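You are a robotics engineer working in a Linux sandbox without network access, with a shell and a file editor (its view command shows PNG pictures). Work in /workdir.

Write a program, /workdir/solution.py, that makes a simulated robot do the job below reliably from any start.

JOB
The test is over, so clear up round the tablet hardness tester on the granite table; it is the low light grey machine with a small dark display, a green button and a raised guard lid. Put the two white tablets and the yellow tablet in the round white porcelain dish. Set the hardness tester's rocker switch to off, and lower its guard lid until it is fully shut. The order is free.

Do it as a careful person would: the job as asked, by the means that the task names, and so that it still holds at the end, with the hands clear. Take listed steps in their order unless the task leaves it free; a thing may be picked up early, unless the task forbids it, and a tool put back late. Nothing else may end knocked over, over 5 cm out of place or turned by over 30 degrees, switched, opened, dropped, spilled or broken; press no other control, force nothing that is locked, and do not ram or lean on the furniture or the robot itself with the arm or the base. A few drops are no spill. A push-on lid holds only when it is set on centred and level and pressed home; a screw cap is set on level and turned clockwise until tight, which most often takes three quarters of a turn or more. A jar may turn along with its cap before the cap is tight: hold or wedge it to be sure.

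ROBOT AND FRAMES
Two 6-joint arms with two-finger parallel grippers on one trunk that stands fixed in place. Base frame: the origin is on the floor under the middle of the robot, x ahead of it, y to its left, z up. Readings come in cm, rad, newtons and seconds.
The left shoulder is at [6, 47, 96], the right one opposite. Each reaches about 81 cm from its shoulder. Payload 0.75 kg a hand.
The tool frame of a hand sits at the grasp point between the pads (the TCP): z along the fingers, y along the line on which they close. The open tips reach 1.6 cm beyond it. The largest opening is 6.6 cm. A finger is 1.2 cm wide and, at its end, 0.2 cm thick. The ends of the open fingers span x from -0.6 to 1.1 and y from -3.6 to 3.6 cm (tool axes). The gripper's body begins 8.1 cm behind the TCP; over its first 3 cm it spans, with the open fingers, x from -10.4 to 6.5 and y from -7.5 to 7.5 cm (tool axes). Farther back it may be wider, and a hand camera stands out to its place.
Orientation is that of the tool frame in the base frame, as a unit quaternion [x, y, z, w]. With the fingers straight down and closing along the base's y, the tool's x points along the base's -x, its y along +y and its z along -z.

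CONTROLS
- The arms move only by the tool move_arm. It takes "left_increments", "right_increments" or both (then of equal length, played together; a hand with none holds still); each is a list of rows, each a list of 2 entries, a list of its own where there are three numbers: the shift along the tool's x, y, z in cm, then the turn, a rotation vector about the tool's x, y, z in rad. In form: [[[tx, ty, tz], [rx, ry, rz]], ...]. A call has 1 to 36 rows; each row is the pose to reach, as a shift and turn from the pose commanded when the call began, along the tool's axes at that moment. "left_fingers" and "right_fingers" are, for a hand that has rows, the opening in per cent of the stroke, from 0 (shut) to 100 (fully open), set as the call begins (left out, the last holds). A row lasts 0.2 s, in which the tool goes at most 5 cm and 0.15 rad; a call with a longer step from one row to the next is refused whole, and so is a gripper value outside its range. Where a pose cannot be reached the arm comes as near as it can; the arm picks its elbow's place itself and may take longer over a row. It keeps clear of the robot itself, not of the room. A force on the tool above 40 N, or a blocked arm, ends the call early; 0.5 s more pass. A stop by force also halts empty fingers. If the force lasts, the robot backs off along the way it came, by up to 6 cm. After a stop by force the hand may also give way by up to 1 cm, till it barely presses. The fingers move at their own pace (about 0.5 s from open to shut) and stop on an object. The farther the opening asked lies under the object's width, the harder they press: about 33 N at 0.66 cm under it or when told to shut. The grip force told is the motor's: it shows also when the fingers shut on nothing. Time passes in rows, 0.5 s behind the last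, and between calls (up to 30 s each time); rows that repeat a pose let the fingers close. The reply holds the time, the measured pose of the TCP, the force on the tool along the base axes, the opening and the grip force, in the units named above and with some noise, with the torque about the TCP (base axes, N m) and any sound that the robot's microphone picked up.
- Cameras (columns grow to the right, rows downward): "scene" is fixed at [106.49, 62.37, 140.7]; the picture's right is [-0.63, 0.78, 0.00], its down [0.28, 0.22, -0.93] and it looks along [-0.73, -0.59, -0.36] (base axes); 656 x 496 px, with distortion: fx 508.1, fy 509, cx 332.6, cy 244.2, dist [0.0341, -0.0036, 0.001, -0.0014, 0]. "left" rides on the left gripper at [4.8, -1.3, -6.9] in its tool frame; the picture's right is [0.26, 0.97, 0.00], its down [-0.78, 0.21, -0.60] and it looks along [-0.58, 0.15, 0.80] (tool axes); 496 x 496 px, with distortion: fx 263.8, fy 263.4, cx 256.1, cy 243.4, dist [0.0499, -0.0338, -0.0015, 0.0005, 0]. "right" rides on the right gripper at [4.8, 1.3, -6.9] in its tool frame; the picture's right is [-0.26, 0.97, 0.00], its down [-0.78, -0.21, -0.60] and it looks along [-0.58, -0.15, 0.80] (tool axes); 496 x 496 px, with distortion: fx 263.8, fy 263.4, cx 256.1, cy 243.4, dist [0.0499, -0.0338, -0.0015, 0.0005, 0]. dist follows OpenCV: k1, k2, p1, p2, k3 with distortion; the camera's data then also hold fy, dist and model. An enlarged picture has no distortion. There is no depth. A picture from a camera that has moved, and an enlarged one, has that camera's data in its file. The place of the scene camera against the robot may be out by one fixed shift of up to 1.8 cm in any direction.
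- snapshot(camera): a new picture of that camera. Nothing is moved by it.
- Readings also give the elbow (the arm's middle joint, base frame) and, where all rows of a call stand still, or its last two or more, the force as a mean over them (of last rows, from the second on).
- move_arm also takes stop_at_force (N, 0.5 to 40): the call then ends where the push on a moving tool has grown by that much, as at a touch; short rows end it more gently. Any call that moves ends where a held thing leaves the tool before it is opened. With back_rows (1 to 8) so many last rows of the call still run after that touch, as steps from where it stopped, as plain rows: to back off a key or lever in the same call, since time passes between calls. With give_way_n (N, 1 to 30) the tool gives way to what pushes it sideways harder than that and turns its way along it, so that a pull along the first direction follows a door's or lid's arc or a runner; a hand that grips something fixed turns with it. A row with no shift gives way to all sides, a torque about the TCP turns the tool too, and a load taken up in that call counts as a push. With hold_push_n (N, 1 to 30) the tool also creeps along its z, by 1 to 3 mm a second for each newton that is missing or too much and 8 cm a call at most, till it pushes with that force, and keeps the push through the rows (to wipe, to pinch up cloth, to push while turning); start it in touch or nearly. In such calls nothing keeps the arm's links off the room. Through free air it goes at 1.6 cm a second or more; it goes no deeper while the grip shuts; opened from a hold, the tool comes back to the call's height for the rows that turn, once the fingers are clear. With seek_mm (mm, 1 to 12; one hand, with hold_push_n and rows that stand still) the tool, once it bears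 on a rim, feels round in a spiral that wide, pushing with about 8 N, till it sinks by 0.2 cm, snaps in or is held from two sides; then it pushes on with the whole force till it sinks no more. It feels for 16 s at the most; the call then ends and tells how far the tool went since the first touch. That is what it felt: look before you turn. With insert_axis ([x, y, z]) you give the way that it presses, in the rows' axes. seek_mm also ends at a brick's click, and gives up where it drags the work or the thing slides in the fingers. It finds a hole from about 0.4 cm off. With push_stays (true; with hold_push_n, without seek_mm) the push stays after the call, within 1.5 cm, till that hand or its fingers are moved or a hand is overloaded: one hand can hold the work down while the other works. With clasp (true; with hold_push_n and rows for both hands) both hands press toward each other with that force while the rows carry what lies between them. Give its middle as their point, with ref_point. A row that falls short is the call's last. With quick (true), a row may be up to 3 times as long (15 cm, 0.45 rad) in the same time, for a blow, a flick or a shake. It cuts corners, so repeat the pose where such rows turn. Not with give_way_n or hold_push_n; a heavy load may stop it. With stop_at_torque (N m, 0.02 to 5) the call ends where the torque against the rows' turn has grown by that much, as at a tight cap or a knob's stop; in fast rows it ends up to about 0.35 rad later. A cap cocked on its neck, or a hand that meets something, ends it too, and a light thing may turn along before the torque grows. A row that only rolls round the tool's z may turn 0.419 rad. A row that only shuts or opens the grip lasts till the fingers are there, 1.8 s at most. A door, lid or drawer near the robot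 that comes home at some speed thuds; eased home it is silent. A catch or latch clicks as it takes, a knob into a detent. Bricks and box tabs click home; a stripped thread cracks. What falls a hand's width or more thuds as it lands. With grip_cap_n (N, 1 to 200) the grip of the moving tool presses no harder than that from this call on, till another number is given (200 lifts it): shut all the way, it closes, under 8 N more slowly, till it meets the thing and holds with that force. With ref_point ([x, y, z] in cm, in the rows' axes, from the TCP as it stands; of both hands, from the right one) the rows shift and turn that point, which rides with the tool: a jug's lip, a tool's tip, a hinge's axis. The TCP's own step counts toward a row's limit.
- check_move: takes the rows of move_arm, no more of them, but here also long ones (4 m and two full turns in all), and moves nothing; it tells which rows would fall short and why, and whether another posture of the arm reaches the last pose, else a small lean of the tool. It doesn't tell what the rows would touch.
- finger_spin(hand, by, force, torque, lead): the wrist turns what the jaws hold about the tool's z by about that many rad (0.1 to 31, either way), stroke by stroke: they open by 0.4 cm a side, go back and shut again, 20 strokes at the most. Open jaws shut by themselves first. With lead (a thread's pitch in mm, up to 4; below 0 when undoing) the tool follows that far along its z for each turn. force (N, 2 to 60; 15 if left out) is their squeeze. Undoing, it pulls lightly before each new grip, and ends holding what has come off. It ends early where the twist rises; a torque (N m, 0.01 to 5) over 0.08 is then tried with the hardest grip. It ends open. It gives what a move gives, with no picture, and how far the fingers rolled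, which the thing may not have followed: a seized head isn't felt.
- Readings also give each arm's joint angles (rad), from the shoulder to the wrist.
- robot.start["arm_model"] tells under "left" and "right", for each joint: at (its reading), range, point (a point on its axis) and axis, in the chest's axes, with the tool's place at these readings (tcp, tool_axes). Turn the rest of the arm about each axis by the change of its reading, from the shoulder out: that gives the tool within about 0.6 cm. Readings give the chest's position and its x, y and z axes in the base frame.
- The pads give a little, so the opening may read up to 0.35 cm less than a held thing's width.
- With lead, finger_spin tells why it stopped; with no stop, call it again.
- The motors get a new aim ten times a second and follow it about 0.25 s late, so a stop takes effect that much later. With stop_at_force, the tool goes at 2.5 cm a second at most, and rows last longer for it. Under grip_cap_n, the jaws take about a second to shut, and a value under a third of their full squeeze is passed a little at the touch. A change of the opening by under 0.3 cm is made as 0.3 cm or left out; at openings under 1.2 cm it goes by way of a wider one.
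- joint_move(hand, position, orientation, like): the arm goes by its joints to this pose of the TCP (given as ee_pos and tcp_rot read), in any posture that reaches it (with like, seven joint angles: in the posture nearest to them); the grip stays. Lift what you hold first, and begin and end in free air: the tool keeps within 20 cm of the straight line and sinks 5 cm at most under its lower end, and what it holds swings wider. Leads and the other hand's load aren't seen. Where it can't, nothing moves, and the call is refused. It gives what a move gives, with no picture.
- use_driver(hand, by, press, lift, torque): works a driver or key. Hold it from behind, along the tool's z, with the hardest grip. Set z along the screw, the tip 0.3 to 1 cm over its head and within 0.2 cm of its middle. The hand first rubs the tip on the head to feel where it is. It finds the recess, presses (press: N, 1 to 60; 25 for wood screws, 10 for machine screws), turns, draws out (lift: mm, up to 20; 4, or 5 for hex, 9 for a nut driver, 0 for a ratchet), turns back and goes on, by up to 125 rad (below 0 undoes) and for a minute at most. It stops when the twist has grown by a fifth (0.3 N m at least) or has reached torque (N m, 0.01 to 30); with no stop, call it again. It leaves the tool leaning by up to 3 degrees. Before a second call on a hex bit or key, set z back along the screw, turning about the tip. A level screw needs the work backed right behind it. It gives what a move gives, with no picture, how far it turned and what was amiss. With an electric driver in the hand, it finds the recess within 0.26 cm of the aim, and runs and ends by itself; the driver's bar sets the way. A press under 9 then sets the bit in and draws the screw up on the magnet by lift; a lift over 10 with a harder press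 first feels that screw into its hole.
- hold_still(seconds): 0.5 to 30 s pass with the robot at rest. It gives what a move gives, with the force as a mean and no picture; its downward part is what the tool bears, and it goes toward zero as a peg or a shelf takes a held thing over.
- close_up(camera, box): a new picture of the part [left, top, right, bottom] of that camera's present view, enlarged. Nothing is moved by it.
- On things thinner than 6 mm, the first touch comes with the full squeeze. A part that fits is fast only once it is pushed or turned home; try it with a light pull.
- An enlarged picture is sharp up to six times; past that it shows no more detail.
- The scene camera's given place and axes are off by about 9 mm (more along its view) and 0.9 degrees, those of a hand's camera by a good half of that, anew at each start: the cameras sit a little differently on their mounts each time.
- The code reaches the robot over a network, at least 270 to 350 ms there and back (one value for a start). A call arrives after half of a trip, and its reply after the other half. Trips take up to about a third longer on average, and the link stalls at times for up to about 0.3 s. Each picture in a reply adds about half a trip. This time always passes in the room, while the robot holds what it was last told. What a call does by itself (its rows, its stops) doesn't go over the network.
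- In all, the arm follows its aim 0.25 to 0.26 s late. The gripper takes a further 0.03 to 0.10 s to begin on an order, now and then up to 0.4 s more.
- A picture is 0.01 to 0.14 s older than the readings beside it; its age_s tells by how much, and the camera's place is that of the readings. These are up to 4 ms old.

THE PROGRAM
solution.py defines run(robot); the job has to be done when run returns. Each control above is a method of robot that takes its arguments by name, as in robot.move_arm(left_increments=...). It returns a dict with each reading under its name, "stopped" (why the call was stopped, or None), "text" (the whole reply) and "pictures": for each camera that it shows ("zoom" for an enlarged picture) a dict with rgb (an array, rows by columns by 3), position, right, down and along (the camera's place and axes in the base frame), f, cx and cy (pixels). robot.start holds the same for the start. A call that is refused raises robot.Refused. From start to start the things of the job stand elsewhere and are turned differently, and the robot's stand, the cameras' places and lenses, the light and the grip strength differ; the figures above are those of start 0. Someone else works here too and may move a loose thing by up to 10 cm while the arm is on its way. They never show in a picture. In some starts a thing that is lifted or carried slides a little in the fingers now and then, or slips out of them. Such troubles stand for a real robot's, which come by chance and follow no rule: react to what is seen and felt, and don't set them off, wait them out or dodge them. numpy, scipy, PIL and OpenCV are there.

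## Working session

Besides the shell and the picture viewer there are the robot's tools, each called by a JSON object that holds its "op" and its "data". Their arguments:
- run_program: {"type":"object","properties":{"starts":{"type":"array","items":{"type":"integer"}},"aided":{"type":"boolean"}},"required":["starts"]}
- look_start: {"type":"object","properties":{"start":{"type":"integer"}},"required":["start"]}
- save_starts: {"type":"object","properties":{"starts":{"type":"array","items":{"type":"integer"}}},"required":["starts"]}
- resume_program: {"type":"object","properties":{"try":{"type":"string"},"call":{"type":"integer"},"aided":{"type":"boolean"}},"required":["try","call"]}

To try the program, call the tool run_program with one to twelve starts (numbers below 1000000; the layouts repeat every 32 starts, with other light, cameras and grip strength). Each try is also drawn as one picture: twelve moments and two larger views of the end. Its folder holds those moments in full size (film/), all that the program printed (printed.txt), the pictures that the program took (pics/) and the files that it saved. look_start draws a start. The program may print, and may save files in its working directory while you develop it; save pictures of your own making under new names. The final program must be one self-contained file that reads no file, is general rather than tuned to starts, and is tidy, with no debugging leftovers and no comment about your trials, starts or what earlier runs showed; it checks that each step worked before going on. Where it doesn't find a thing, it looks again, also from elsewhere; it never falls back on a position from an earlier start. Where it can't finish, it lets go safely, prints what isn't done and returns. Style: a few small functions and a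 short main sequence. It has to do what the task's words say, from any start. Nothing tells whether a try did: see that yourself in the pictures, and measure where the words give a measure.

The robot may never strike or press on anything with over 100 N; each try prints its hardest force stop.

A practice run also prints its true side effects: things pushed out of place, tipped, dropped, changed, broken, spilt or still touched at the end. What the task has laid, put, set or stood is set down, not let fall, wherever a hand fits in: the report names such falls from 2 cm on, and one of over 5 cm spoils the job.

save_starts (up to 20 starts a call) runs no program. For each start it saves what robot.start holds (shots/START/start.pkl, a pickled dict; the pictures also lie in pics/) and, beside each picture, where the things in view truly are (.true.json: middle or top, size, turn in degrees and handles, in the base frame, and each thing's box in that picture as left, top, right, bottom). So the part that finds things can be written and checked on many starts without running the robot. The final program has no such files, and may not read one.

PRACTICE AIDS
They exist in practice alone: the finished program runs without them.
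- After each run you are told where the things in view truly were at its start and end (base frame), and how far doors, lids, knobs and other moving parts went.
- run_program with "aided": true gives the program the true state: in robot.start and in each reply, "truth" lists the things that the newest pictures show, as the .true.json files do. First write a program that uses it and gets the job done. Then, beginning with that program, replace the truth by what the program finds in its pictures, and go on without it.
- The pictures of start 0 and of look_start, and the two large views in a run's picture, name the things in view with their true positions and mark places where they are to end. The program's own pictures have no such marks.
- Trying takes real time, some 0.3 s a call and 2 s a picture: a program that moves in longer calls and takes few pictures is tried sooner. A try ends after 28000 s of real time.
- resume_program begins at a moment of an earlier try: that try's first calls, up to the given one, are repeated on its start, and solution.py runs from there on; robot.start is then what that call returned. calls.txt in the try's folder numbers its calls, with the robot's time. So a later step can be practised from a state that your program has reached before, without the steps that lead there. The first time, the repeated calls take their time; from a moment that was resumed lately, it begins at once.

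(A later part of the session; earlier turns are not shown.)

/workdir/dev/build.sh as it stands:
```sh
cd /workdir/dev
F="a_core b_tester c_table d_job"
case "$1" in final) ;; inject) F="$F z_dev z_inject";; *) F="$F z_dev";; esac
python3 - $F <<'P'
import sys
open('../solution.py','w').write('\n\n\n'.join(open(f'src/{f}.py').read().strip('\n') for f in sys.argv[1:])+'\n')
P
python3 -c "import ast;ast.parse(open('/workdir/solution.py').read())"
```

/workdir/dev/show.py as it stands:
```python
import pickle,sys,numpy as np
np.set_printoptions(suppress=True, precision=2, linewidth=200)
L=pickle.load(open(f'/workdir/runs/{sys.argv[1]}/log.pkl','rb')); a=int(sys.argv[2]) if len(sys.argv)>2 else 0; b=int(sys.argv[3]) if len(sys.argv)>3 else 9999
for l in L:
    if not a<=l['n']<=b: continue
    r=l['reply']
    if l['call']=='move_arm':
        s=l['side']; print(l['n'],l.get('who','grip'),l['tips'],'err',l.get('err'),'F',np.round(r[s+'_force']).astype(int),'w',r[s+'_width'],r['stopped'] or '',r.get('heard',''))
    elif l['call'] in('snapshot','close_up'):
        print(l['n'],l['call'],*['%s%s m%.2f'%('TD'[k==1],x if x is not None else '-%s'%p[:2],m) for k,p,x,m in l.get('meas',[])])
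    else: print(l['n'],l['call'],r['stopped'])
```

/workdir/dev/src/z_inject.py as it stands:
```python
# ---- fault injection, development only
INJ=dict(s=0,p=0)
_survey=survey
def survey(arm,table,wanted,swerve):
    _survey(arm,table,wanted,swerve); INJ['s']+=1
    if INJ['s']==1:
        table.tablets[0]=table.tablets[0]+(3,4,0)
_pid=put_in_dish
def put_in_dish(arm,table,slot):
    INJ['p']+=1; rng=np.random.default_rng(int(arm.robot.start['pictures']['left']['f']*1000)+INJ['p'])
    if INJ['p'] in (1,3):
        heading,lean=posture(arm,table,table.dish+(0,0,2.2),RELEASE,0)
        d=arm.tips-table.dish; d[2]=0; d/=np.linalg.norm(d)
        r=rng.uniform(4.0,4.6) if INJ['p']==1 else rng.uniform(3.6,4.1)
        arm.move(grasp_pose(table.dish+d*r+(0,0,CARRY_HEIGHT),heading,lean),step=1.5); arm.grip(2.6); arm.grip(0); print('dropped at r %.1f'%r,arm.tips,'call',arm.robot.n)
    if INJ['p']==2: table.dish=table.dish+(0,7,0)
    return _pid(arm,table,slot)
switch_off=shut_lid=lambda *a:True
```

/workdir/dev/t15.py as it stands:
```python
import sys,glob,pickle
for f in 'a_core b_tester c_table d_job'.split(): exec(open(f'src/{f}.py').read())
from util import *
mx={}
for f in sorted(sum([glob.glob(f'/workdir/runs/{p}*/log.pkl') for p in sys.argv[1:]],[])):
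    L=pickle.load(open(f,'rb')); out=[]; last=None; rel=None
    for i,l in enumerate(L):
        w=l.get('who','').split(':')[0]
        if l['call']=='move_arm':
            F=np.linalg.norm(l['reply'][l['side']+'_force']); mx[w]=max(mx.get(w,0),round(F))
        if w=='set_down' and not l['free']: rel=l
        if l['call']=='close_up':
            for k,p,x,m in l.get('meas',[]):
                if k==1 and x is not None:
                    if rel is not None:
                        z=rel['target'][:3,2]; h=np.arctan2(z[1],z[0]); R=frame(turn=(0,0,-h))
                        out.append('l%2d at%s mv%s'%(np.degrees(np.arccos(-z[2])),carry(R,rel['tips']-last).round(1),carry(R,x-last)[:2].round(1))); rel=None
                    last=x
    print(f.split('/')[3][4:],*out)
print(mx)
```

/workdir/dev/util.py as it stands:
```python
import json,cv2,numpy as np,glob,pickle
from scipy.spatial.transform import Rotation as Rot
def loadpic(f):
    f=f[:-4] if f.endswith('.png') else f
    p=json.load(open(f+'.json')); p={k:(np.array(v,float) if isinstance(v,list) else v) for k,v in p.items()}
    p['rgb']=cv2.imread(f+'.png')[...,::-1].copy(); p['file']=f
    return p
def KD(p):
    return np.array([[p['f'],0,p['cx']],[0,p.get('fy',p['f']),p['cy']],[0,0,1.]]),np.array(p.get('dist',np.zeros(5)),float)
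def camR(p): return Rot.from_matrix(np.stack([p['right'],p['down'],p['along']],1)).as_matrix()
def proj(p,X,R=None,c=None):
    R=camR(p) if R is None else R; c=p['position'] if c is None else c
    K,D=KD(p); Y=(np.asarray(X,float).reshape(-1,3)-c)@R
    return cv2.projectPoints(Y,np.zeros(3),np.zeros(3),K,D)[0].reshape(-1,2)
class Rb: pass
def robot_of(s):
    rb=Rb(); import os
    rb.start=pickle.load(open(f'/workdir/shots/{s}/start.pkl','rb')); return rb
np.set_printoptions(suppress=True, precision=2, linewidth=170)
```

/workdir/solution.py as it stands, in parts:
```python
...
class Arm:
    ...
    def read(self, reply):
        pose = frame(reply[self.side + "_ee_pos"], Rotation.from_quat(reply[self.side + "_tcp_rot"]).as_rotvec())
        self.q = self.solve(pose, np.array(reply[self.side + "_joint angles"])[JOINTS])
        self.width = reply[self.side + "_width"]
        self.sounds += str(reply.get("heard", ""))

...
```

{"op": "run_program", "data": {"starts": [109,126,130,117,86,87,88,89,90,91,92,93]}}

```text
start 109: the program ran to its end; ended at 177 s after 95 calls; force stops 0; side effects: none; picture: runs/019_start109/film.png
truly, at the start (base frame, cm): tablet middle [61.3, 25.4, 87.3], turned 128.0 degrees; evaporating dish middle [50.2, 20.9, 88.6], turned 138.0 degrees; tablet middle [63.1, 20.5, 87.3], turned -146.0 degrees; tablet middle [51.6, 42.6, 87.3], turned -26.0 degrees; hardness tester power switch middle [47.6, -15.0, 93.0], turned to 7.0 degrees (shut -7.0, open 7.0); hardness tester guard lid middle [59.4, -3.9, 107.1], turned to 59.7 degrees (shut 0.0, open 100.0)
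truly, at the end (base frame, cm): tablet middle [50.9, 20.8, 87.7], turned 102.0 degrees; evaporating dish middle [50.1, 20.9, 88.6], turned 138.0 degrees; tablet middle [49.7, 21.8, 87.7], turned -168.0 degrees; tablet middle [49.2, 20.5, 88.0], turned -47.0 degrees; hardness tester power switch middle [47.6, -15.0, 93.0], turned to -7.0 degrees (shut -7.0, open 7.0); hardness tester guard lid middle [55.4, -3.9, 99.8], turned to -0.0 degrees (shut 0.0, open 100.0)
truly, parts that move: hardness tester power switch turns from -7 (shut) to 7 (open) degrees: 7 at the start, -7 to 7 on the way, -7 at the end; hardness tester guard lid turns from 0 (shut) to 100 (open) degrees: 59.7 at the start, -0 to 59.7 on the way, -0 at the end; hardness tester test button slides from 0 (shut) to 2 (open) mm: -0 at the start, -0 to -0 on the way, -0 at the end; hardness tester jaw slides from 0 (shut) to 40 (open) mm: 0 at the start, 0 to 0 on the way, 0 at the end; sieve shaker power switch turns from -7 (shut) to 7 (open) degrees: -7 at the start, -7 to -7 on the way, -7 at the end; centrifuge speed knob turns from 0 (shut) to 210 (open) degrees: 0 at the start, 0 to 0 on the way, 0 at the end; sieve shaker timer knob turns from 0 (shut) to 240 (open) degrees: 0 at the start, 0 to 0 on the way, 0 at the end; sieve shaker amplitude knob turns from 0 (shut) to 180 (open) degrees: 0 at the start, 0 to 0 on the way, 0 at the end
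Done.

start 126: the program ran to its end; ended at 174 s after 94 calls; force stops 0; side effects: none; picture: runs/019_start126/film.png
truly, at the start (base frame, cm): tablet middle [61.8, 15.7, 87.3], turned -65.0 degrees; evaporating dish middle [55.4, 2.6, 88.6], turned -150.0 degrees; tablet middle [61.1, 21.2, 87.3], turned 103.0 degrees; tablet middle [59.3, 28.3, 87.3], turned -12.0 degrees; hardness tester power switch middle [52.6, -30.0, 93.0], turned to 7.0 degrees (shut -7.0, open 7.0); hardness tester guard lid middle [64.4, -18.9, 107.1], turned to 59.7 degrees (shut 0.0, open 100.0); hardness tester test button middle [52.5, -25.5, 92.8], slid to -0.0 (shut 0.0, open 0.2); hardness tester jaw middle [62.0, -21.8, 96.8], slid to 0.0 (shut 0.0, open 4.0)
truly, at the end (base frame, cm): tablet middle [55.8, 2.3, 87.7], turned -77.0 degrees; evaporating dish middle [55.2, 3.0, 88.6], turned -148.0 degrees; tablet middle [55.5, 3.9, 87.7], turned 91.0 degrees; tablet middle [54.3, 2.4, 87.7], turned -21.0 degrees; hardness tester power switch middle [52.6, -30.0, 93.0], turned to -7.0 degrees (shut -7.0, open 7.0); hardness tester guard lid middle [60.4, -18.9, 99.8], turned to -0.0 degrees (shut 0.0, open 100.0); hardness tester test button middle [52.5, -25.5, 92.8], slid to -0.0 (shut 0.0, open 0.2); hardness tester jaw middle [62.0, -21.8, 96.8], slid to 0.0 (shut 0.0, open 4.0)
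truly, parts that move: hardness tester power switch turns from -7 (shut) to 7 (open) degrees: 7 at the start, -7 to 7 on the way, -7 at the end; hardness tester guard lid turns from 0 (shut) to 100 (open) degrees: 59.7 at the start, -0 to 59.7 on the way, -0 at the end; hardness tester test button slides from 0 (shut) to 2 (open) mm: -0 at the start, -0 to -0 on the way, -0 at the end; hardness tester jaw slides from 0 (shut) to 40 (open) mm: 0 at the start, 0 to 0 on the way, 0 at the end; centrifuge speed knob turns from 0 (shut) to 210 (open) degrees: 0 at the start, 0 to 0 on the way, 0 at the end; sieve shaker timer knob turns from 0 (shut) to 240 (open) degrees: 0 at the start, 0 to 0 on the way, 0 at the end; sieve shaker power switch turns from -7 (shut) to 7 (open) degrees: -7 at the start, -7 to -7 on the way, -7 at the end; blue pedestal top drawer slides from 0 (shut) to 400 (open) mm: 0 at the start, 0 to 0 on the way, 0 at the end
Done.

start 130: the program ran to its end; ended at 196 s after 103 calls; force stops 0; side effects: none; picture: runs/019_start130/film.png
truly, at the start (base frame, cm): tablet middle [60.6, 36.4, 87.3], turned 128.0 degrees; evaporating dish middle [49.1, 19.5, 88.6], turned 40.0 degrees; tablet middle [68.0, 32.9, 87.3], turned 112.0 degrees; tablet middle [58.1, 46.5, 87.3], turned 116.0 degrees; hardness tester power switch middle [47.6, -15.0, 93.0], turned to 7.0 degrees (shut -7.0, open 7.0); hardness tester guard lid middle [59.4, -3.9, 107.1], turned to 59.7 degrees (shut 0.0, open 100.0)
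truly, at the end (base frame, cm): tablet middle [49.7, 18.8, 87.7], turned 97.0 degrees; evaporating dish middle [49.0, 19.4, 88.6], turned 39.0 degrees; tablet middle [48.0, 19.2, 87.7], turned 96.0 degrees; tablet middle [48.9, 20.5, 87.7], turned 77.0 degrees; hardness tester power switch middle [47.6, -15.0, 93.0], turned to -7.0 degrees (shut -7.0, open 7.0); hardness tester guard lid middle [55.4, -3.9, 99.8], turned to -0.0 degrees (shut 0.0, open 100.0)
truly, parts that move: hardness tester power switch turns from -7 (shut) to 7 (open) degrees: 7 at the start, -7 to 7 on the way, -7 at the end; hardness tester guard lid turns from 0 (shut) to 100 (open) degrees: 59.7 at the start, -0 to 59.7 on the way, -0 at the end; hardness tester jaw slides from 0 (shut) to 40 (open) mm: 0 at the start, 0 to 0 on the way, 0 at the end; hardness tester test button slides from 0 (shut) to 2 (open) mm: -0 at the start, -0 to -0 on the way, -0 at the end; sieve shaker power switch turns from -7 (shut) to 7 (open) degrees: -7 at the start, -7 to -7 on the way, -7 at the end; centrifuge speed knob turns from 0 (shut) to 210 (open) degrees: 0 at the start, 0 to 0 on the way, 0 at the end; sieve shaker timer knob turns from 0 (shut) to 240 (open) degrees: 0 at the start, 0 to 0 on the way, 0 at the end; sieve shaker amplitude knob turns from 0 (shut) to 180 (open) degrees: 0 at the start, 0 to 0 on the way, 0 at the end
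Done.

start 117: the program ran to its end; ended at 187 s after 93 calls; force stops 0; side effects: none; picture: runs/019_start117/film.png
truly, at the start (base frame, cm): tablet middle [56.9, 28.2, 87.3], turned -144.0 degrees; evaporating dish middle [51.6, 13.5, 88.6], turned -177.0 degrees; tablet middle [58.1, 46.8, 87.3], turned 59.0 degrees; tablet middle [51.8, 31.1, 87.3], turned 9.0 degrees; hardness tester power switch middle [47.6, -15.0, 93.0], turned to 7.0 degrees (shut -7.0, open 7.0); hardness tester guard lid middle [59.4, -3.9, 107.1], turned to 59.7 degrees (shut 0.0, open 100.0)
truly, at the end (base frame, cm): tablet middle [52.1, 12.7, 87.7], turned 167.0 degrees; evaporating dish middle [51.7, 13.7, 88.6], turned -179.0 degrees; tablet middle [50.6, 13.9, 88.0], turned -10.0 degrees; tablet middle [51.9, 14.6, 87.7], turned -41.0 degrees; hardness tester power switch middle [47.6, -15.0, 93.0], turned to -7.0 degrees (shut -7.0, open 7.0); hardness tester guard lid middle [55.4, -3.9, 99.8], turned to -0.0 degrees (shut 0.0, open 100.0)
truly, parts that move: hardness tester power switch turns from -7 (shut) to 7 (open) degrees: 7 at the start, -7 to 7 on the way, -7 at the end; hardness tester guard lid turns from 0 (shut) to 100 (open) degrees: 59.7 at the start, -0 to 59.7 on the way, -0 at the end; hardness tester test button slides from 0 (shut) to 2 (open) mm: -0 at the start, -0 to -0 on the way, -0 at the end; hardness tester jaw slides from 0 (shut) to 40 (open) mm: 0 at the start, 0 to 0 on the way, 0 at the end; tapped density tester ten taps button slides from 0 (shut) to 2 (open) mm: -0 at the start, -0 to -0 on the way, -0 at the end; tapped density tester long run button slides from 0 (shut) to 2 (open) mm: -0 at the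 start, -0 to -0 on the way, -0 at the end; tapped density tester on button slides from 0 (shut) to 2 (open) mm: -0 at the start, -0 to -0 on the way, -0 at the end; sieve shaker power switch turns from -7 (shut) to 7 (open) degrees: -7 at the start, -7 to -7 on the way, -7 at the end
Done.

start 86: the program ran to its end; ended at 187 s after 101 calls; force stops 0; side effects: none; picture: runs/019_start86/film.png
truly, at the start (base frame, cm): tablet middle [48.8, 36.2, 87.3], turned -103.0 degrees; evaporating dish middle [54.4, 17.6, 88.6], turned -88.0 degrees; tablet middle [63.3, 28.0, 87.3], turned 95.0 degrees; tablet middle [45.3, 26.4, 87.3], turned -32.0 degrees; hardness tester power switch middle [47.6, -15.0, 93.0], turned to 7.0 degrees (shut -7.0, open 7.0); hardness tester guard lid middle [59.4, -3.9, 107.1], turned to 59.7 degrees (shut 0.0, open 100.0)
truly, at the end (base frame, cm): tablet middle [55.0, 17.4, 87.7], turned -119.0 degrees; evaporating dish middle [54.4, 18.1, 88.6], turned -93.0 degrees; tablet middle [53.1, 18.0, 87.9], turned 63.0 degrees; tablet middle [54.4, 19.0, 87.7], turned -51.0 degrees; hardness tester power switch middle [47.6, -15.0, 93.0], turned to -7.0 degrees (shut -7.0, open 7.0); hardness tester guard lid middle [55.4, -3.9, 99.8], turned to -0.0 degrees (shut 0.0, open 100.0)
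truly, parts that move: hardness tester power switch turns from -7 (shut) to 7 (open) degrees: 7 at the start, -7 to 7 on the way, -7 at the end; hardness tester guard lid turns from 0 (shut) to 100 (open) degrees: 59.7 at the start, -0 to 59.7 on the way, -0 at the end; hardness tester test button slides from 0 (shut) to 2 (open) mm: -0 at the start, -0 to -0 on the way, -0 at the end; hardness tester jaw slides from 0 (shut) to 40 (open) mm: 0 at the start, 0 to 0 on the way, 0 at the end; sieve shaker amplitude knob turns from 0 (shut) to 180 (open) degrees: 0 at the start, 0 to 0 on the way, 0 at the end; centrifuge speed knob turns from 0 (shut) to 210 (open) degrees: 0 at the start, 0 to 0 on the way, 0 at the end; sieve shaker power switch turns from -7 (shut) to 7 (open) degrees: -7 at the start, -7 to -7 on the way, -7 at the end; sieve shaker timer knob turns from 0 (shut) to 240 (open) degrees: 0 at the start, 0 to 0 on the way, 0 at the end
Done.

start 87: the program ran to its end; ended at 200 s after 111 calls; force stops 0; side effects: none; picture: runs/019_start87/film.png
truly, at the start (base frame, cm): tablet middle [60.7, 36.2, 87.3], turned -33.0 degrees; evaporating dish middle [62.3, 19.8, 88.6], turned 54.0 degrees; tablet middle [63.4, 31.0, 87.3], turned 154.0 degrees; tablet middle [54.3, 25.5, 87.3], turned -154.0 degrees; hardness tester power switch middle [47.6, -15.0, 93.0], turned to 7.0 degrees (shut -7.0, open 7.0); hardness tester guard lid middle [59.4, -3.9, 107.1], turned to 59.7 degrees (shut 0.0, open 100.0)
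truly, at the end (base frame, cm): tablet middle [62.9, 19.9, 87.7], turned -47.0 degrees; evaporating dish middle [61.8, 20.0, 88.6], turned 59.0 degrees; tablet middle [60.9, 19.5, 87.7], turned 141.0 degrees; tablet middle [62.0, 21.1, 88.0], turned -146.0 degrees; hardness tester power switch middle [47.6, -15.0, 93.0], turned to -7.0 degrees (shut -7.0, open 7.0); hardness tester guard lid middle [55.4, -3.9, 99.8], turned to -0.0 degrees (shut 0.0, open 100.0)
truly, parts that move: hardness tester power switch turns from -7 (shut) to 7 (open) degrees: 7 at the start, -7 to 7 on the way, -7 at the end; hardness tester guard lid turns from 0 (shut) to 100 (open) degrees: 59.7 at the start, -0 to 59.7 on the way, -0 at the end; hardness tester test button slides from 0 (shut) to 2 (open) mm: -0 at the start, -0 to -0 on the way, -0 at the end; hardness tester jaw slides from 0 (shut) to 40 (open) mm: 0 at the start, 0 to 0 on the way, 0 at the end; tapped density tester ten taps button slides from 0 (shut) to 2 (open) mm: -0 at the start, -0 to -0 on the way, -0 at the end; centrifuge speed knob turns from 0 (shut) to 210 (open) degrees: 0 at the start, 0 to 0 on the way, 0 at the end; sieve shaker power switch turns from -7 (shut) to 7 (open) degrees: -7 at the start, -7 to -7 on the way, -7 at the end; sieve shaker amplitude knob turns from 0 (shut) to 180 (open) degrees: 0 at the start, 0 to 0 on the way, 0 at the end
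count 2
count 2
Done.

start 88: the program ran to its end; ended at 182 s after 97 calls; force stops 0; side effects: none; picture: runs/019_start88/film.png
truly, at the start (base frame, cm): tablet middle [50.1, 43.0, 87.3], turned -134.0 degrees; evaporating dish middle [58.4, 18.8, 88.6], turned 62.0 degrees; tablet middle [53.8, 30.1, 87.3], turned 12.0 degrees; tablet middle [47.2, 46.7, 87.3], turned -61.0 degrees; hardness tester power switch middle [47.6, -15.0, 93.0], turned to 7.0 degrees (shut -7.0, open 7.0); hardness tester guard lid middle [59.4, -3.9, 107.1], turned to 59.7 degrees (shut 0.0, open 100.0)
truly, at the end (base frame, cm): tablet middle [58.1, 19.8, 87.7], turned -159.0 degrees; evaporating dish middle [58.2, 18.9, 88.6], turned 63.0 degrees; tablet middle [59.1, 18.4, 87.7], turned 1.0 degrees; tablet middle [57.2, 18.4, 87.7], turned -92.0 degrees; hardness tester power switch middle [47.6, -15.0, 93.0], turned to -7.0 degrees (shut -7.0, open 7.0); hardness tester guard lid middle [55.4, -3.9, 99.8], turned to -0.0 degrees (shut 0.0, open 100.0)
truly, parts that move: hardness tester power switch turns from -7 (shut) to 7 (open) degrees: 7 at the start, -7 to 7 on the way, -7 at the end; hardness tester guard lid turns from 0 (shut) to 100 (open) degrees: 59.7 at the start, -0 to 59.7 on the way, -0 at the end; hardness tester test button slides from 0 (shut) to 2 (open) mm: -0 at the start, -0 to -0 on the way, -0 at the end; hardness tester jaw slides from 0 (shut) to 40 (open) mm: 0 at the start, 0 to 0 on the way, 0 at the end; centrifuge speed knob turns from 0 (shut) to 210 (open) degrees: 0 at the start, 0 to 0 on the way, 0 at the end; sieve shaker power switch turns from -7 (shut) to 7 (open) degrees: -7 at the start,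 -7 to -7 on the way, -7 at the end; sieve shaker amplitude knob turns from 0 (shut) to 180 (open) degrees: 0 at the start, 0 to 0 on the way, 0 at the end; blue pedestal top drawer slides from 0 (shut) to 400 (open) mm: 0 at the start, 0 to 0 on the way, 0 at the end
Done.

start 89: the program ran to its end; ended at 183 s after 93 calls; force stops 0; side effects: none; picture: runs/019_start89/film.png
truly, at the start (base frame, cm): tablet middle [52.6, 36.3, 87.3], turned 109.0 degrees; evaporating dish middle [51.5, 18.5, 88.6], turned 68.0 degrees; tablet middle [45.3, 40.6, 87.3], turned -103.0 degrees; tablet middle [49.9, 50.8, 87.3], turned -156.0 degrees; hardness tester power switch middle [47.6, -15.0, 93.0], turned to 7.0 degrees (shut -7.0, open 7.0); hardness tester guard lid middle [59.4, -3.9, 107.1], turned to 59.7 degrees (shut 0.0, open 100.0)
truly, at the end (base frame, cm): tablet middle [52.1, 18.3, 87.7], turned 107.0 degrees; evaporating dish middle [51.5, 18.7, 88.6], turned 68.0 degrees; tablet middle [51.8, 19.9, 88.0], turned -138.0 degrees; tablet middle [50.5, 18.4, 87.7], turned 164.0 degrees; hardness tester power switch middle [47.6, -15.0, 93.0], turned to -7.0 degrees (shut -7.0, open 7.0); hardness tester guard lid middle [55.4, -3.9, 99.8], turned to -0.0 degrees (shut 0.0, open 100.0)
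truly, parts that move: hardness tester power switch turns from -7 (shut) to 7 (open) degrees: 7 at the start, -7 to 7 on the way, -7 at the end; hardness tester guard lid turns from 0 (shut) to 100 (open) degrees: 59.7 at the start, -0 to 59.7 on the way, -0 at the end; hardness tester jaw slides from 0 (shut) to 40 (open) mm: 0 at the start, 0 to 0 on the way, 0 at the end; hardness tester test button slides from 0 (shut) to 2 (open) mm: -0 at the start, -0 to -0 on the way, -0 at the end; sieve shaker power switch turns from -7 (shut) to 7 (open) degrees: -7 at the start, -7 to -7 on the way, -7 at the end; centrifuge speed knob turns from 0 (shut) to 210 (open) degrees: 0 at the start, 0 to 0 on the way, 0 at the end; blue pedestal top drawer slides from 0 (shut) to 400 (open) mm: 0 at the start, 0 to 0 on the way, 0 at the end; blue pedestal second drawer slides from 0 (shut) to 400 (open) mm: 0 at the start, 0 to 0 on the way, 0 at the end
Done.

start 90: the program ran to its end; ended at 172 s after 93 calls; force stops 0; side effects: none; picture: runs/019_start90/film.png
truly, at the start (base frame, cm): tablet middle [58.1, 36.1, 87.3], turned 126.0 degrees; evaporating dish middle [56.0, 24.2, 88.6], turned 86.0 degrees; tablet middle [53.7, 38.3, 87.3], turned -10.0 degrees; tablet middle [57.4, 39.7, 87.3], turned 143.0 degrees; hardness tester power switch middle [47.6, -15.0, 93.0], turned to 7.0 degrees (shut -7.0, open 7.0); hardness tester guard lid middle [59.4, -3.9, 107.1], turned to 59.7 degrees (shut 0.0, open 100.0)
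truly, at the end (base frame, cm): tablet middle [56.7, 24.0, 87.7], turned 112.0 degrees; evaporating dish middle [55.9, 24.4, 88.6], turned 86.0 degrees; tablet middle [55.7, 25.4, 87.7], turned -24.0 degrees; tablet middle [55.1, 23.6, 87.7], turned 126.0 degrees; hardness tester power switch middle [47.6, -15.0, 93.0], turned to -7.0 degrees (shut -7.0, open 7.0); hardness tester guard lid middle [55.4, -3.9, 99.8], turned to -0.0 degrees (shut 0.0, open 100.0)
truly, parts that move: hardness tester power switch turns from -7 (shut) to 7 (open) degrees: 7 at the start, -7 to 7 on the way, -7 at the end; hardness tester guard lid turns from 0 (shut) to 100 (open) degrees: 59.7 at the start, -0 to 59.7 on the way, -0 at the end; hardness tester jaw slides from 0 (shut) to 40 (open) mm: 0 at the start, 0 to 0 on the way, 0 at the end; hardness tester test button slides from 0 (shut) to 2 (open) mm: -0 at the start, -0 to -0 on the way, -0 at the end; sieve shaker power switch turns from -7 (shut) to 7 (open) degrees: -7 at the start, -7 to -7 on the way, -7 at the end; sieve shaker timer knob turns from 0 (shut) to 240 (open) degrees: 0 at the start, 0 to 0 on the way, 0 at the end; sieve shaker amplitude knob turns from 0 (shut) to 180 (open) degrees: 0 at the start, 0 to 0 on the way, 0 at the end; blue pedestal second drawer slides from 0 (shut) to 400 (open) mm: 0 at the start, 0 to 0 on the way, 0 at the end
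Done.

start 91: the program ran to its end; ended at 175 s after 95 calls; force stops 0; side effects: none; picture: runs/019_start91/film.png
truly, at the start (base frame, cm): tablet middle [46.9, 28.0, 87.3], turned 43.0 degrees; evaporating dish middle [50.5, 20.2, 88.6], turned -150.0 degrees; tablet middle [61.7, 22.6, 87.3], turned -27.0 degrees; tablet middle [48.0, 48.2, 87.3], turned 155.0 degrees; hardness tester power switch middle [47.6, -15.0, 93.0], turned to 7.0 degrees (shut -7.0, open 7.0); hardness tester guard lid middle [59.4, -3.9, 107.1], turned to 59.7 degrees (shut 0.0, open 100.0)
truly, at the end (base frame, cm): tablet middle [50.3, 21.5, 87.7], turned 38.0 degrees; evaporating dish middle [50.4, 20.4, 88.6], turned -150.0 degrees; tablet middle [51.1, 20.1, 87.7], turned -54.0 degrees; tablet middle [49.5, 19.9, 88.0], turned 123.0 degrees; hardness tester power switch middle [47.6, -15.0, 93.0], turned to -7.0 degrees (shut -7.0, open 7.0); hardness tester guard lid middle [55.4, -3.9, 99.8], turned to -0.0 degrees (shut 0.0, open 100.0)
truly, parts that move: hardness tester power switch turns from -7 (shut) to 7 (open) degrees: 7 at the start, -7 to 7 on the way, -7 at the end; hardness tester guard lid turns from 0 (shut) to 100 (open) degrees: 59.7 at the start, -0 to 59.7 on the way, -0 at the end; hardness tester test button slides from 0 (shut) to 2 (open) mm: -0 at the start, -0 to -0 on the way, -0 at the end; hardness tester jaw slides from 0 (shut) to 40 (open) mm: 0 at the start, 0 to 0 on the way, 0 at the end; centrifuge speed knob turns from 0 (shut) to 210 (open) degrees: 0 at the start, 0 to 0 on the way, 0 at the end; sieve shaker timer knob turns from 0 (shut) to 240 (open) degrees: 0 at the start, 0 to 0 on the way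, 0 at the end; sieve shaker amplitude knob turns from 0 (shut) to 180 (open) degrees: 0 at the start, 0 to 0 on the way, 0 at the end; blue pedestal top drawer slides from 0 (shut) to 400 (open) mm: 0 at the start, 0 to 0 on the way, 0 at the end
Done.

start 92: the program ran to its end; ended at 196 s after 103 calls; force stops 0; side effects: none; picture: runs/019_start92/film.png
truly, at the start (base frame, cm): tablet middle [46.5, 27.4, 87.3], turned 109.0 degrees; evaporating dish middle [60.1, 22.7, 88.6], turned -169.0 degrees; tablet middle [65.9, 38.3, 87.3], turned 4.0 degrees; tablet middle [61.4, 45.2, 87.3], turned -8.0 degrees; hardness tester power switch middle [47.6, -15.0, 93.0], turned to 7.0 degrees (shut -7.0, open 7.0); hardness tester guard lid middle [59.4, -3.9, 107.1], turned to 59.7 degrees (shut 0.0, open 100.0)
truly, at the end (base frame, cm): tablet middle [60.0, 24.3, 88.0], turned 110.0 degrees; evaporating dish middle [59.8, 23.2, 88.6], turned -177.0 degrees; tablet middle [60.6, 22.9, 87.7], turned -19.0 degrees; tablet middle [58.9, 22.7, 87.7], turned -45.0 degrees; hardness tester guard lid middle [55.4, -3.9, 99.8], turned to -0.0 degrees (shut 0.0, open 100.0)
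truly, parts that move: hardness tester power switch turns from -7 (shut) to 7 (open) degrees: 7 at the start, -7 to 7 on the way, -7 at the end; hardness tester guard lid turns from 0 (shut) to 100 (open) degrees: 59.7 at the start, -0 to 59.7 on the way, -0 at the end; hardness tester jaw slides from 0 (shut) to 40 (open) mm: 0 at the start, 0 to 0 on the way, 0 at the end; hardness tester test button slides from 0 (shut) to 2 (open) mm: -0 at the start, -0 to -0 on the way, -0 at the end; centrifuge speed knob turns from 0 (shut) to 210 (open) degrees: 0 at the start, 0 to 0 on the way, 0 at the end; sieve shaker power switch turns from -7 (shut) to 7 (open) degrees: -7 at the start, -7 to -7 on the way, -7 at the end; sieve shaker timer knob turns from 0 (shut) to 240 (open) degrees: 0 at the start, 0 to 0 on the way, 0 at the end; sieve shaker amplitude knob turns from 0 (shut) to 180 (open) degrees: 0 at the start, 0 to 0 on the way, 0 at the end
Done.

start 93: the program ran to its end; ended at 190 s after 109 calls; force stops 0; side effects: none; picture: runs/019_start93/film.png
truly, at the start (base frame, cm): tablet middle [47.1, 31.2, 87.3], turned 150.0 degrees; evaporating dish middle [49.8, 22.2, 88.6], turned -163.0 degrees; tablet middle [61.3, 32.7, 87.3], turned 48.0 degrees; tablet middle [64.1, 36.2, 87.3], turned 10.0 degrees; hardness tester power switch middle [47.6, -15.0, 93.0], turned to 7.0 degrees (shut -7.0, open 7.0); hardness tester guard lid middle [59.4, -3.9, 107.1], turned to 59.7 degrees (shut 0.0, open 100.0)
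truly, at the end (base frame, cm): tablet middle [49.5, 23.2, 87.7], turned 142.0 degrees; evaporating dish middle [49.6, 22.2, 88.6], turned -161.0 degrees; tablet middle [50.3, 21.9, 87.7], turned 24.0 degrees; tablet middle [48.6, 21.8, 87.7], turned -28.0 degrees; hardness tester power switch middle [47.6, -15.0, 93.0], turned to -7.0 degrees (shut -7.0, open 7.0); hardness tester guard lid middle [55.4, -3.9, 99.8], turned to -0.0 degrees (shut 0.0, open 100.0)
truly, parts that move: hardness tester power switch turns from -7 (shut) to 7 (open) degrees: 7 at the start, -7 to 7 on the way, -7 at the end; hardness tester guard lid turns from 0 (shut) to 100 (open) degrees: 59.7 at the start, -0 to 59.7 on the way, -0 at the end; hardness tester test button slides from 0 (shut) to 2 (open) mm: -0 at the start, -0 to -0 on the way, -0 at the end; hardness tester jaw slides from 0 (shut) to 40 (open) mm: 0 at the start, 0 to 0 on the way, 0 at the end; sieve shaker timer knob turns from 0 (shut) to 240 (open) degrees: 0 at the start, 0 to 0 on the way, 0 at the end; sieve shaker power switch turns from -7 (shut) to 7 (open) degrees: -7 at the start, -7 to -7 on the way, -7 at the end; sieve shaker amplitude knob turns from 0 (shut) to 180 (open) degrees: 0 at the start, 0 to 0 on the way, 0 at the end
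   #84 stopped in row 8 (left hand): the held thing left the tool; the commanded pose is now the measured one []
count 2
Done.
```

```bash
cd /workdir/dev; python3 show.py 019_start93 74 109; python3 t15.py 019
```

```text
74 set_down:693 [49.72 23.49 88.35] err [ 0.    0.03 -0.26] F [ 4 -2  6] w 1.47  
75 grip [49.72 23.45 88.29] err None F [ 2 -1  6] w 1.98  
76 rise:673 [49.69 23.53 92.46] err [-0.03  0.07 -0.04] F [ 1  1 -8] w 1.98  
77 pick_up:680 [61.43 37.15 92.16] err [-0.03 -0.05 -0.4 ] F [-16   2  -1] w 3.17  
78 close_up T[64.06 36.5  86.86] m0.97
79 pick_up:681 [64.34 36.39 88.69] err [-0.02 -0.06  0.09] F [-14   4   2] w 3.17  
80 close_up T[64.05 36.49 86.88] m0.95
81 pick_up:684 [64.27 36.56 87.2 ] err [-0.09  0.13 -0.03] F [ 3 -1  8] w 3.2  
82 grip [64.35 37.07 87.19] err None F [2 2 6] w 1.5  
83 rise:673 [64.25 37.17 91.62] err [-0.1   0.1   0.12] F [-2  1 -9] w 1.47  
84 put_in_dish:717 [53.62 26.28 91.64] err [3.88 3.8  0.23] F [ 7 -4  3] w 0.0 stopped in row 8 (left hand): the held thing left the tool; the commanded pose is now the measured one 
85 joint_move None
86 count_in_dish:728 [48.98 22.82 99.79] err [-0.33  0.1  -0.03] F [-20  11 -10] w 6.6  
87 close_up D[49.72 22.69 86.86] m1.00
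88 close_up
89 survey:632 [ 46.26  21.35 107.04] err [ 0.04 -0.1   0.05] F [-20  15 -14] w 6.6  
90 snapshot D[49.7  22.66 87.03] m1.00 T[56.7  29.77 86.98] m1.00 T-[71.67 22.92] m0.70 T-[71.97 34.47] m0.45 T-[71.67 26.82] m0.33
91 close_up D[49.76 22.71 86.94] m1.00
92 close_up T[56.76 29.81 86.88] m1.00
93 pick_up:680 [55.82 30.21 92.13] err [-0.11  0.27 -0.33] F [-4  0  3] w 3.2  
94 close_up T[56.61 29.74 86.89] m1.00
95 pick_up:681 [56.59 29.67 88.59] err [-0.05 -0.06  0.12] F [-1  1  5] w 3.2  
96 close_up T[56.6  29.69 86.88] m1.00
97 pick_up:684 [56.74 29.58 87.13] err [ 0.1  -0.11  0.06] F [ 4 -1  7] w 3.2  
98 grip [56.69 29.55 87.07] err None F [ 1 -1  7] w 1.52  
99 rise:673 [56.89 29.34 91.95] err [ 0.2  -0.21  0.45] F [-2  1 -9] w 1.52  
100 put_in_dish:717 [49.86 22.61 91.87] err [ 0.07 -0.08  0.35] F [ 19 -10   1] w 1.52  
101 close_up D[49.7  22.66 86.82] m0.80
102 set_down:693 [49.   22.14 91.51] err [ 0.11 -0.01  0.01] F [ 19 -10   1] w 1.52  
103 set_down:693 [48.72 22.06 88.28] err [-0.17 -0.08 -0.32] F [ 4 -3  6] w 1.52  
104 grip [48.72 22.1  88.23] err None F [ 3 -1  6] w 1.91  
105 rise:673 [48.58 22.06 92.58] err [-0.14 -0.04  0.08] F [-2  0 -8] w 1.91  
106 count_in_dish:728 [49.27 22.87 99.6 ] err [-0.04 -0.01 -0.21] F [-22  12  -9] w 6.58  
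107 close_up D[49.54 22.53 86.85] m1.00
108 close_up
109 withdraw:765 [ 29.69  46.89 114.23] err [-0.02 -0.09  0.03] F [ 1 -1 -9] w 6.58  
start109 l 9 at[1.  0.3 1. ] mv[-0.  0.] l 9 at[-0.6  0.9  1.7] mv[-0.1  0.1] l 9 at[-0.4 -0.9  1.5] mv[-0.1 -0.3]
start117 l 9 at[1.1 0.1 1.5] mv[-0. -0.] l 9 at[-0.7  0.7  1.3] mv[-0.1  0.2] l 9 at[-0.5 -0.8  1.7] mv[-0.   0.1]
start126 l33 at[ 1.3 -0.1  1.4] mv[-0.  0.] l33 at[-0.2  0.9  1.8] mv[-0.2  0.4] l33 at[-0.2 -1.   2.1] mv[-0.2 -0. ]
start130 l 9 at[ 1.1 -0.1  1.4] mv[0. 0.] l 9 at[-0.5  0.8  1.8] mv[ 0. -0.] l 9 at[-0.5 -0.9  1.5] mv[-0.1 -0. ]
start86 l 9 at[ 1.1 -0.1  1.3] mv[-0. -0.] l 9 at[-0.5  1.   1.1] mv[-0.2  0.6] l 9 at[-0.6 -0.9  1.2] mv[-0.1 -0.1]
start87 l21 at[1.3 0.2 1.2] mv[-0.  0.] l21 at[-0.3  0.7  1.4] mv[-0.  0.] l21 at[-0.4 -1.   1.6] mv[-0.5 -0.1]
start88 l15 at[ 1.2 -0.   1.2] mv[ 0. -0.] l15 at[-0.4  0.9  1.4] mv[-0.1  0.2] l15 at[-0.5 -0.9  1.6] mv[-0.1 -0.2]
start89 l 9 at[ 1.  -0.1  1.1] mv[-0.  0.] l 9 at[-0.5  0.9  1.6] mv[-0.1  0.1] l 9 at[-0.6 -0.8  1.6] mv[-0.1  0. ]
start90 l 9 at[1.  0.1 1.3] mv[-0.  0.] l 9 at[-0.5  1.   1.5] mv[-0.1  0.2] l 9 at[-0.4 -1.1  1.5] mv[0. 0.]
start91 l 9 at[ 1.  -0.   1.3] mv[ 0. -0.] l 9 at[-0.6  0.9  1.3] mv[-0.2  0.2] l 9 at[-0.5 -0.9  1.3] mv[-0.  0.]
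start92 l15 at[ 1.2 -0.   1.1] mv[0. 0.] l15 at[-0.5  0.9  1.2] mv[-0.1  0.4] l15 at[-0.4 -1.   1.3] mv[-0.4 -0. ]
start93 l 9 at[ 1.1 -0.   1.1] mv[-0. -0.] l 9 at[-0.5  0.9  1.5] mv[-0.1  0.2] l 9 at[-0.6 -1.   1.5] mv[-0.1 -0.2]
{'find_tester': 17, 'calibrate': 30, 'line_up': 32, 'press_till_click': 31, '<genexpr>': 31, 'shut_lid': 26, 'withdraw': 16, 'survey': 30, 'pick_up': 29, '': 22, 'rise': 33, 'put_in_dish': 30, 'set_down': 34, 'count_in_dish': 28}
```

View /workdir/runs/019_start93/film.png

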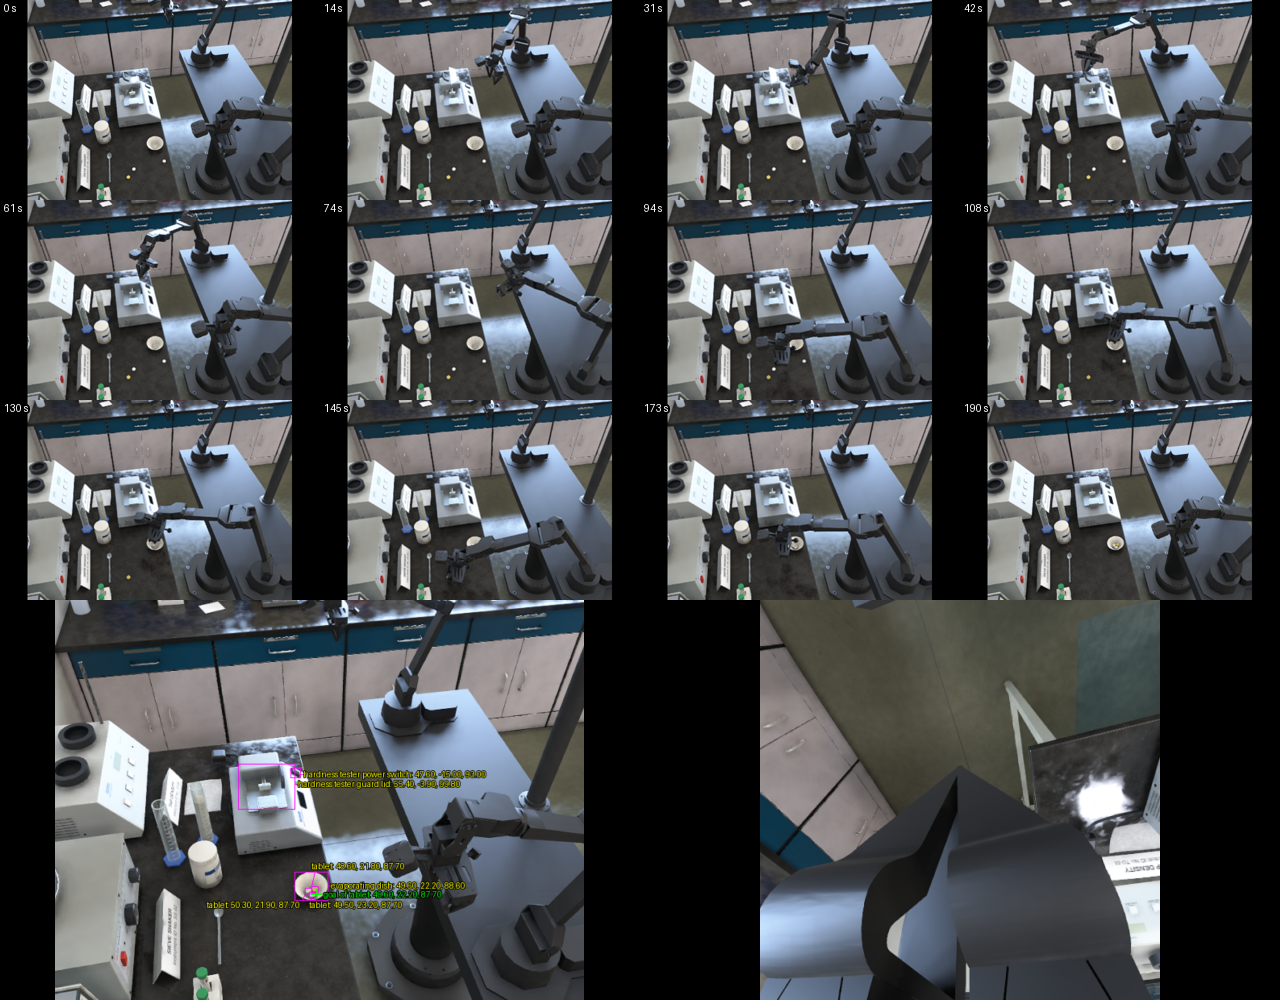

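```bash
cd /workdir/dev; ls ../shots | tr '\n' ' '; ls ../shots/1 ../shots/1/pics; python3 -c "
import json;d=json.load(open('/workdir/shots/1/pics/000_scene.true.json'));print(str(d)[:700])"
```

```text
0 1 10 11 12 13 14 15 16 17 18 19 2 20 21 22 23 24 25 26 27 28 29 3 30 31 34 35 36 37 38 39 4 40 41 42 43 44 45 46 47 48 49 5 50 51 52 53 6 7 8 9 ../shots/1:
pics
start.pkl

../shots/1/pics:
000_left.json
000_left.png
000_left.true.json
000_right.json
000_right.png
000_right.true.json
000_scene.json
000_scene.png
000_scene.true.json
{'time_s': 0.0, 'things': [{'name': 'tablet', 'centre': [45.9, 37.5, 87.3], 'size': [1.6, 1.6, 0.6], 'yaw': -65.0, 'tilt': 0, 'foot_top_z': [87.0, 87.6], 'box': [345, 389, 355, 398]}, {'name': 'evaporating dish', 'centre': [52.8, 26.9, 88.6], 'size': [8.0, 8.0, 3.2], 'yaw': -95.0, 'tilt': 0, 'foot_top_z': [87.0, 90.2], 'box': [268, 340, 314, 375]}, {'name': 'tablet', 'centre': [54.7, 46.1, 87.3], 'size': [1.6, 1.6, 0.6], 'yaw': -167.0, 'tilt': 0, 'foot_top_z': [87.0, 87.6], 'box': [308, 442, 320, 453]}, {'name': 'tablet', 'centre': [51.3, 36.0, 87.3], 'size': [1.6, 1.6, 0.6], 'yaw': 116.0, 'tilt': 0, 'foot_top_z': [87.0, 87.6], 'box': [311, 392, 320, 400]}, {'name': 'hardness tester power sw
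```

```bash
cd /workdir/dev; cat > t31.py <<'E'
import pickle,sys,glob,json,re,numpy as np
np.set_printoptions(suppress=True,precision=1,linewidth=170)
for r in sorted(glob.glob('../runs/01[3-9]_*')):
    if '016_' in r: continue
    try: L=pickle.load(open(r+'/log.pkl','rb'))
    except Exception: continue
    s=int(re.search(r'start(\d+)',r).group(1))%32
    T=json.load(open(f'../shots/{s}/pics/000_scene.true.json'))['things']
    tb=np.array([t['centre'][:2] for t in T if t['name']=='tablet']); d=np.array([t['centre'][:2] for t in T if 'dish' in t['name']])
    m=[(e['n'],mm) for e in L for mm in e.get('meas',[]) if mm[2] is not None and e['call']=='close_up']
    if len(tb)==0: continue
    et=[(n,np.linalg.norm(tb-mm[2][:2],axis=1).min()) for n,mm in m if mm[0]==3]
    ed=[(n,np.linalg.norm(d-mm[2][:2],axis=1).min()) for n,mm in m if mm[0]==1] if len(d) else []
    a=max([x for _,x in et],default=0); b=max([x for _,x in ed],default=0)
    if a>1.6 or b>1.6 or len(tb)<3: print(r,len(tb),round(a,1),round(b,1))
E
python3 t31.py
```

```text
../runs/013_start43 3 2.3 2.4
../runs/013_start45 3 2.5 2.8
../runs/013_start48 3 1.6 1.6
../runs/015_start56 3 1.6 2.3
../runs/015_start57 3 1.4 1.8
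../runs/015_start62 3 1.4 1.9
../runs/015_start76 3 1.7 1.2
../runs/017_start71 3 2.0 2.2
../runs/017_start75 3 2.3 2.0
../runs/018_start77 3 2.5 2.3
../runs/019_start109 3 2.6 2.4
../runs/019_start88 3 1.8 2.1
../runs/019_start93 3 5.6 0.5
```

```bash
cd /workdir/dev; sed -i 's/posture(arm,table,table.dish+(0,0,2.2),RELEASE,0)/posture(arm,table,table.dish,2.2,RELEASE,0)/' src/z_inject.py; sh build.sh final; wc ../solution.py; python3 -m pyflakes ../solution.py 2>&1 | head; python3 - <<'E'
import ast,re
src=open('/workdir/solution.py').read(); t=ast.parse(src)
names=[]
for n in ast.walk(t):
    if isinstance(n,(ast.FunctionDef,ast.ClassDef)): names.append(n.name)
for n in t.body:
    if isinstance(n,ast.Assign):
        for x in ast.walk(n.targets[0]):
            if isinstance(x,ast.Name): names.append(x.id)
    if isinstance(n,(ast.Import,ast.ImportFrom)): names+=[a.asname or a.name for a in n.names]
print('unused:',[n for n in names if len(re.findall(r'\b'+n+r'\b',src))<2])
print('long lines:',[(i+1,len(l)) for i,l in enumerate(src.split('\n')) if len(l)>120])
print('longest functions:',sorted([(n.end_lineno-n.lineno+1,n.name) for n in ast.walk(t) if isinstance(n,ast.FunctionDef)])[-5:])
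print([l for l in src.split('\n') if re.search(r'open\(|pickle|truth|trial|debug|print\(',l)])
E
```

```text
  778  4670 36970 ../solution.py
python3.13: No module named pyflakes
unused: ['run']
long lines: [(348, 125), (402, 136), (450, 129), (457, 126), (632, 123), (644, 121), (663, 123)]
longest functions: [(16, 'clear_tablets'), (16, 'move'), (16, 'panel_guesses'), (18, '__init__'), (21, 'fit_outline')]
['    print(f"{placed} tablets were set in the dish.")', '        print(f"Cannot {step.__name__.replace(\'_\', \' \')}: {reason}")', '    print("Not done or not confirmed: " + ", ".join(missing) if missing else "Done.")']
```

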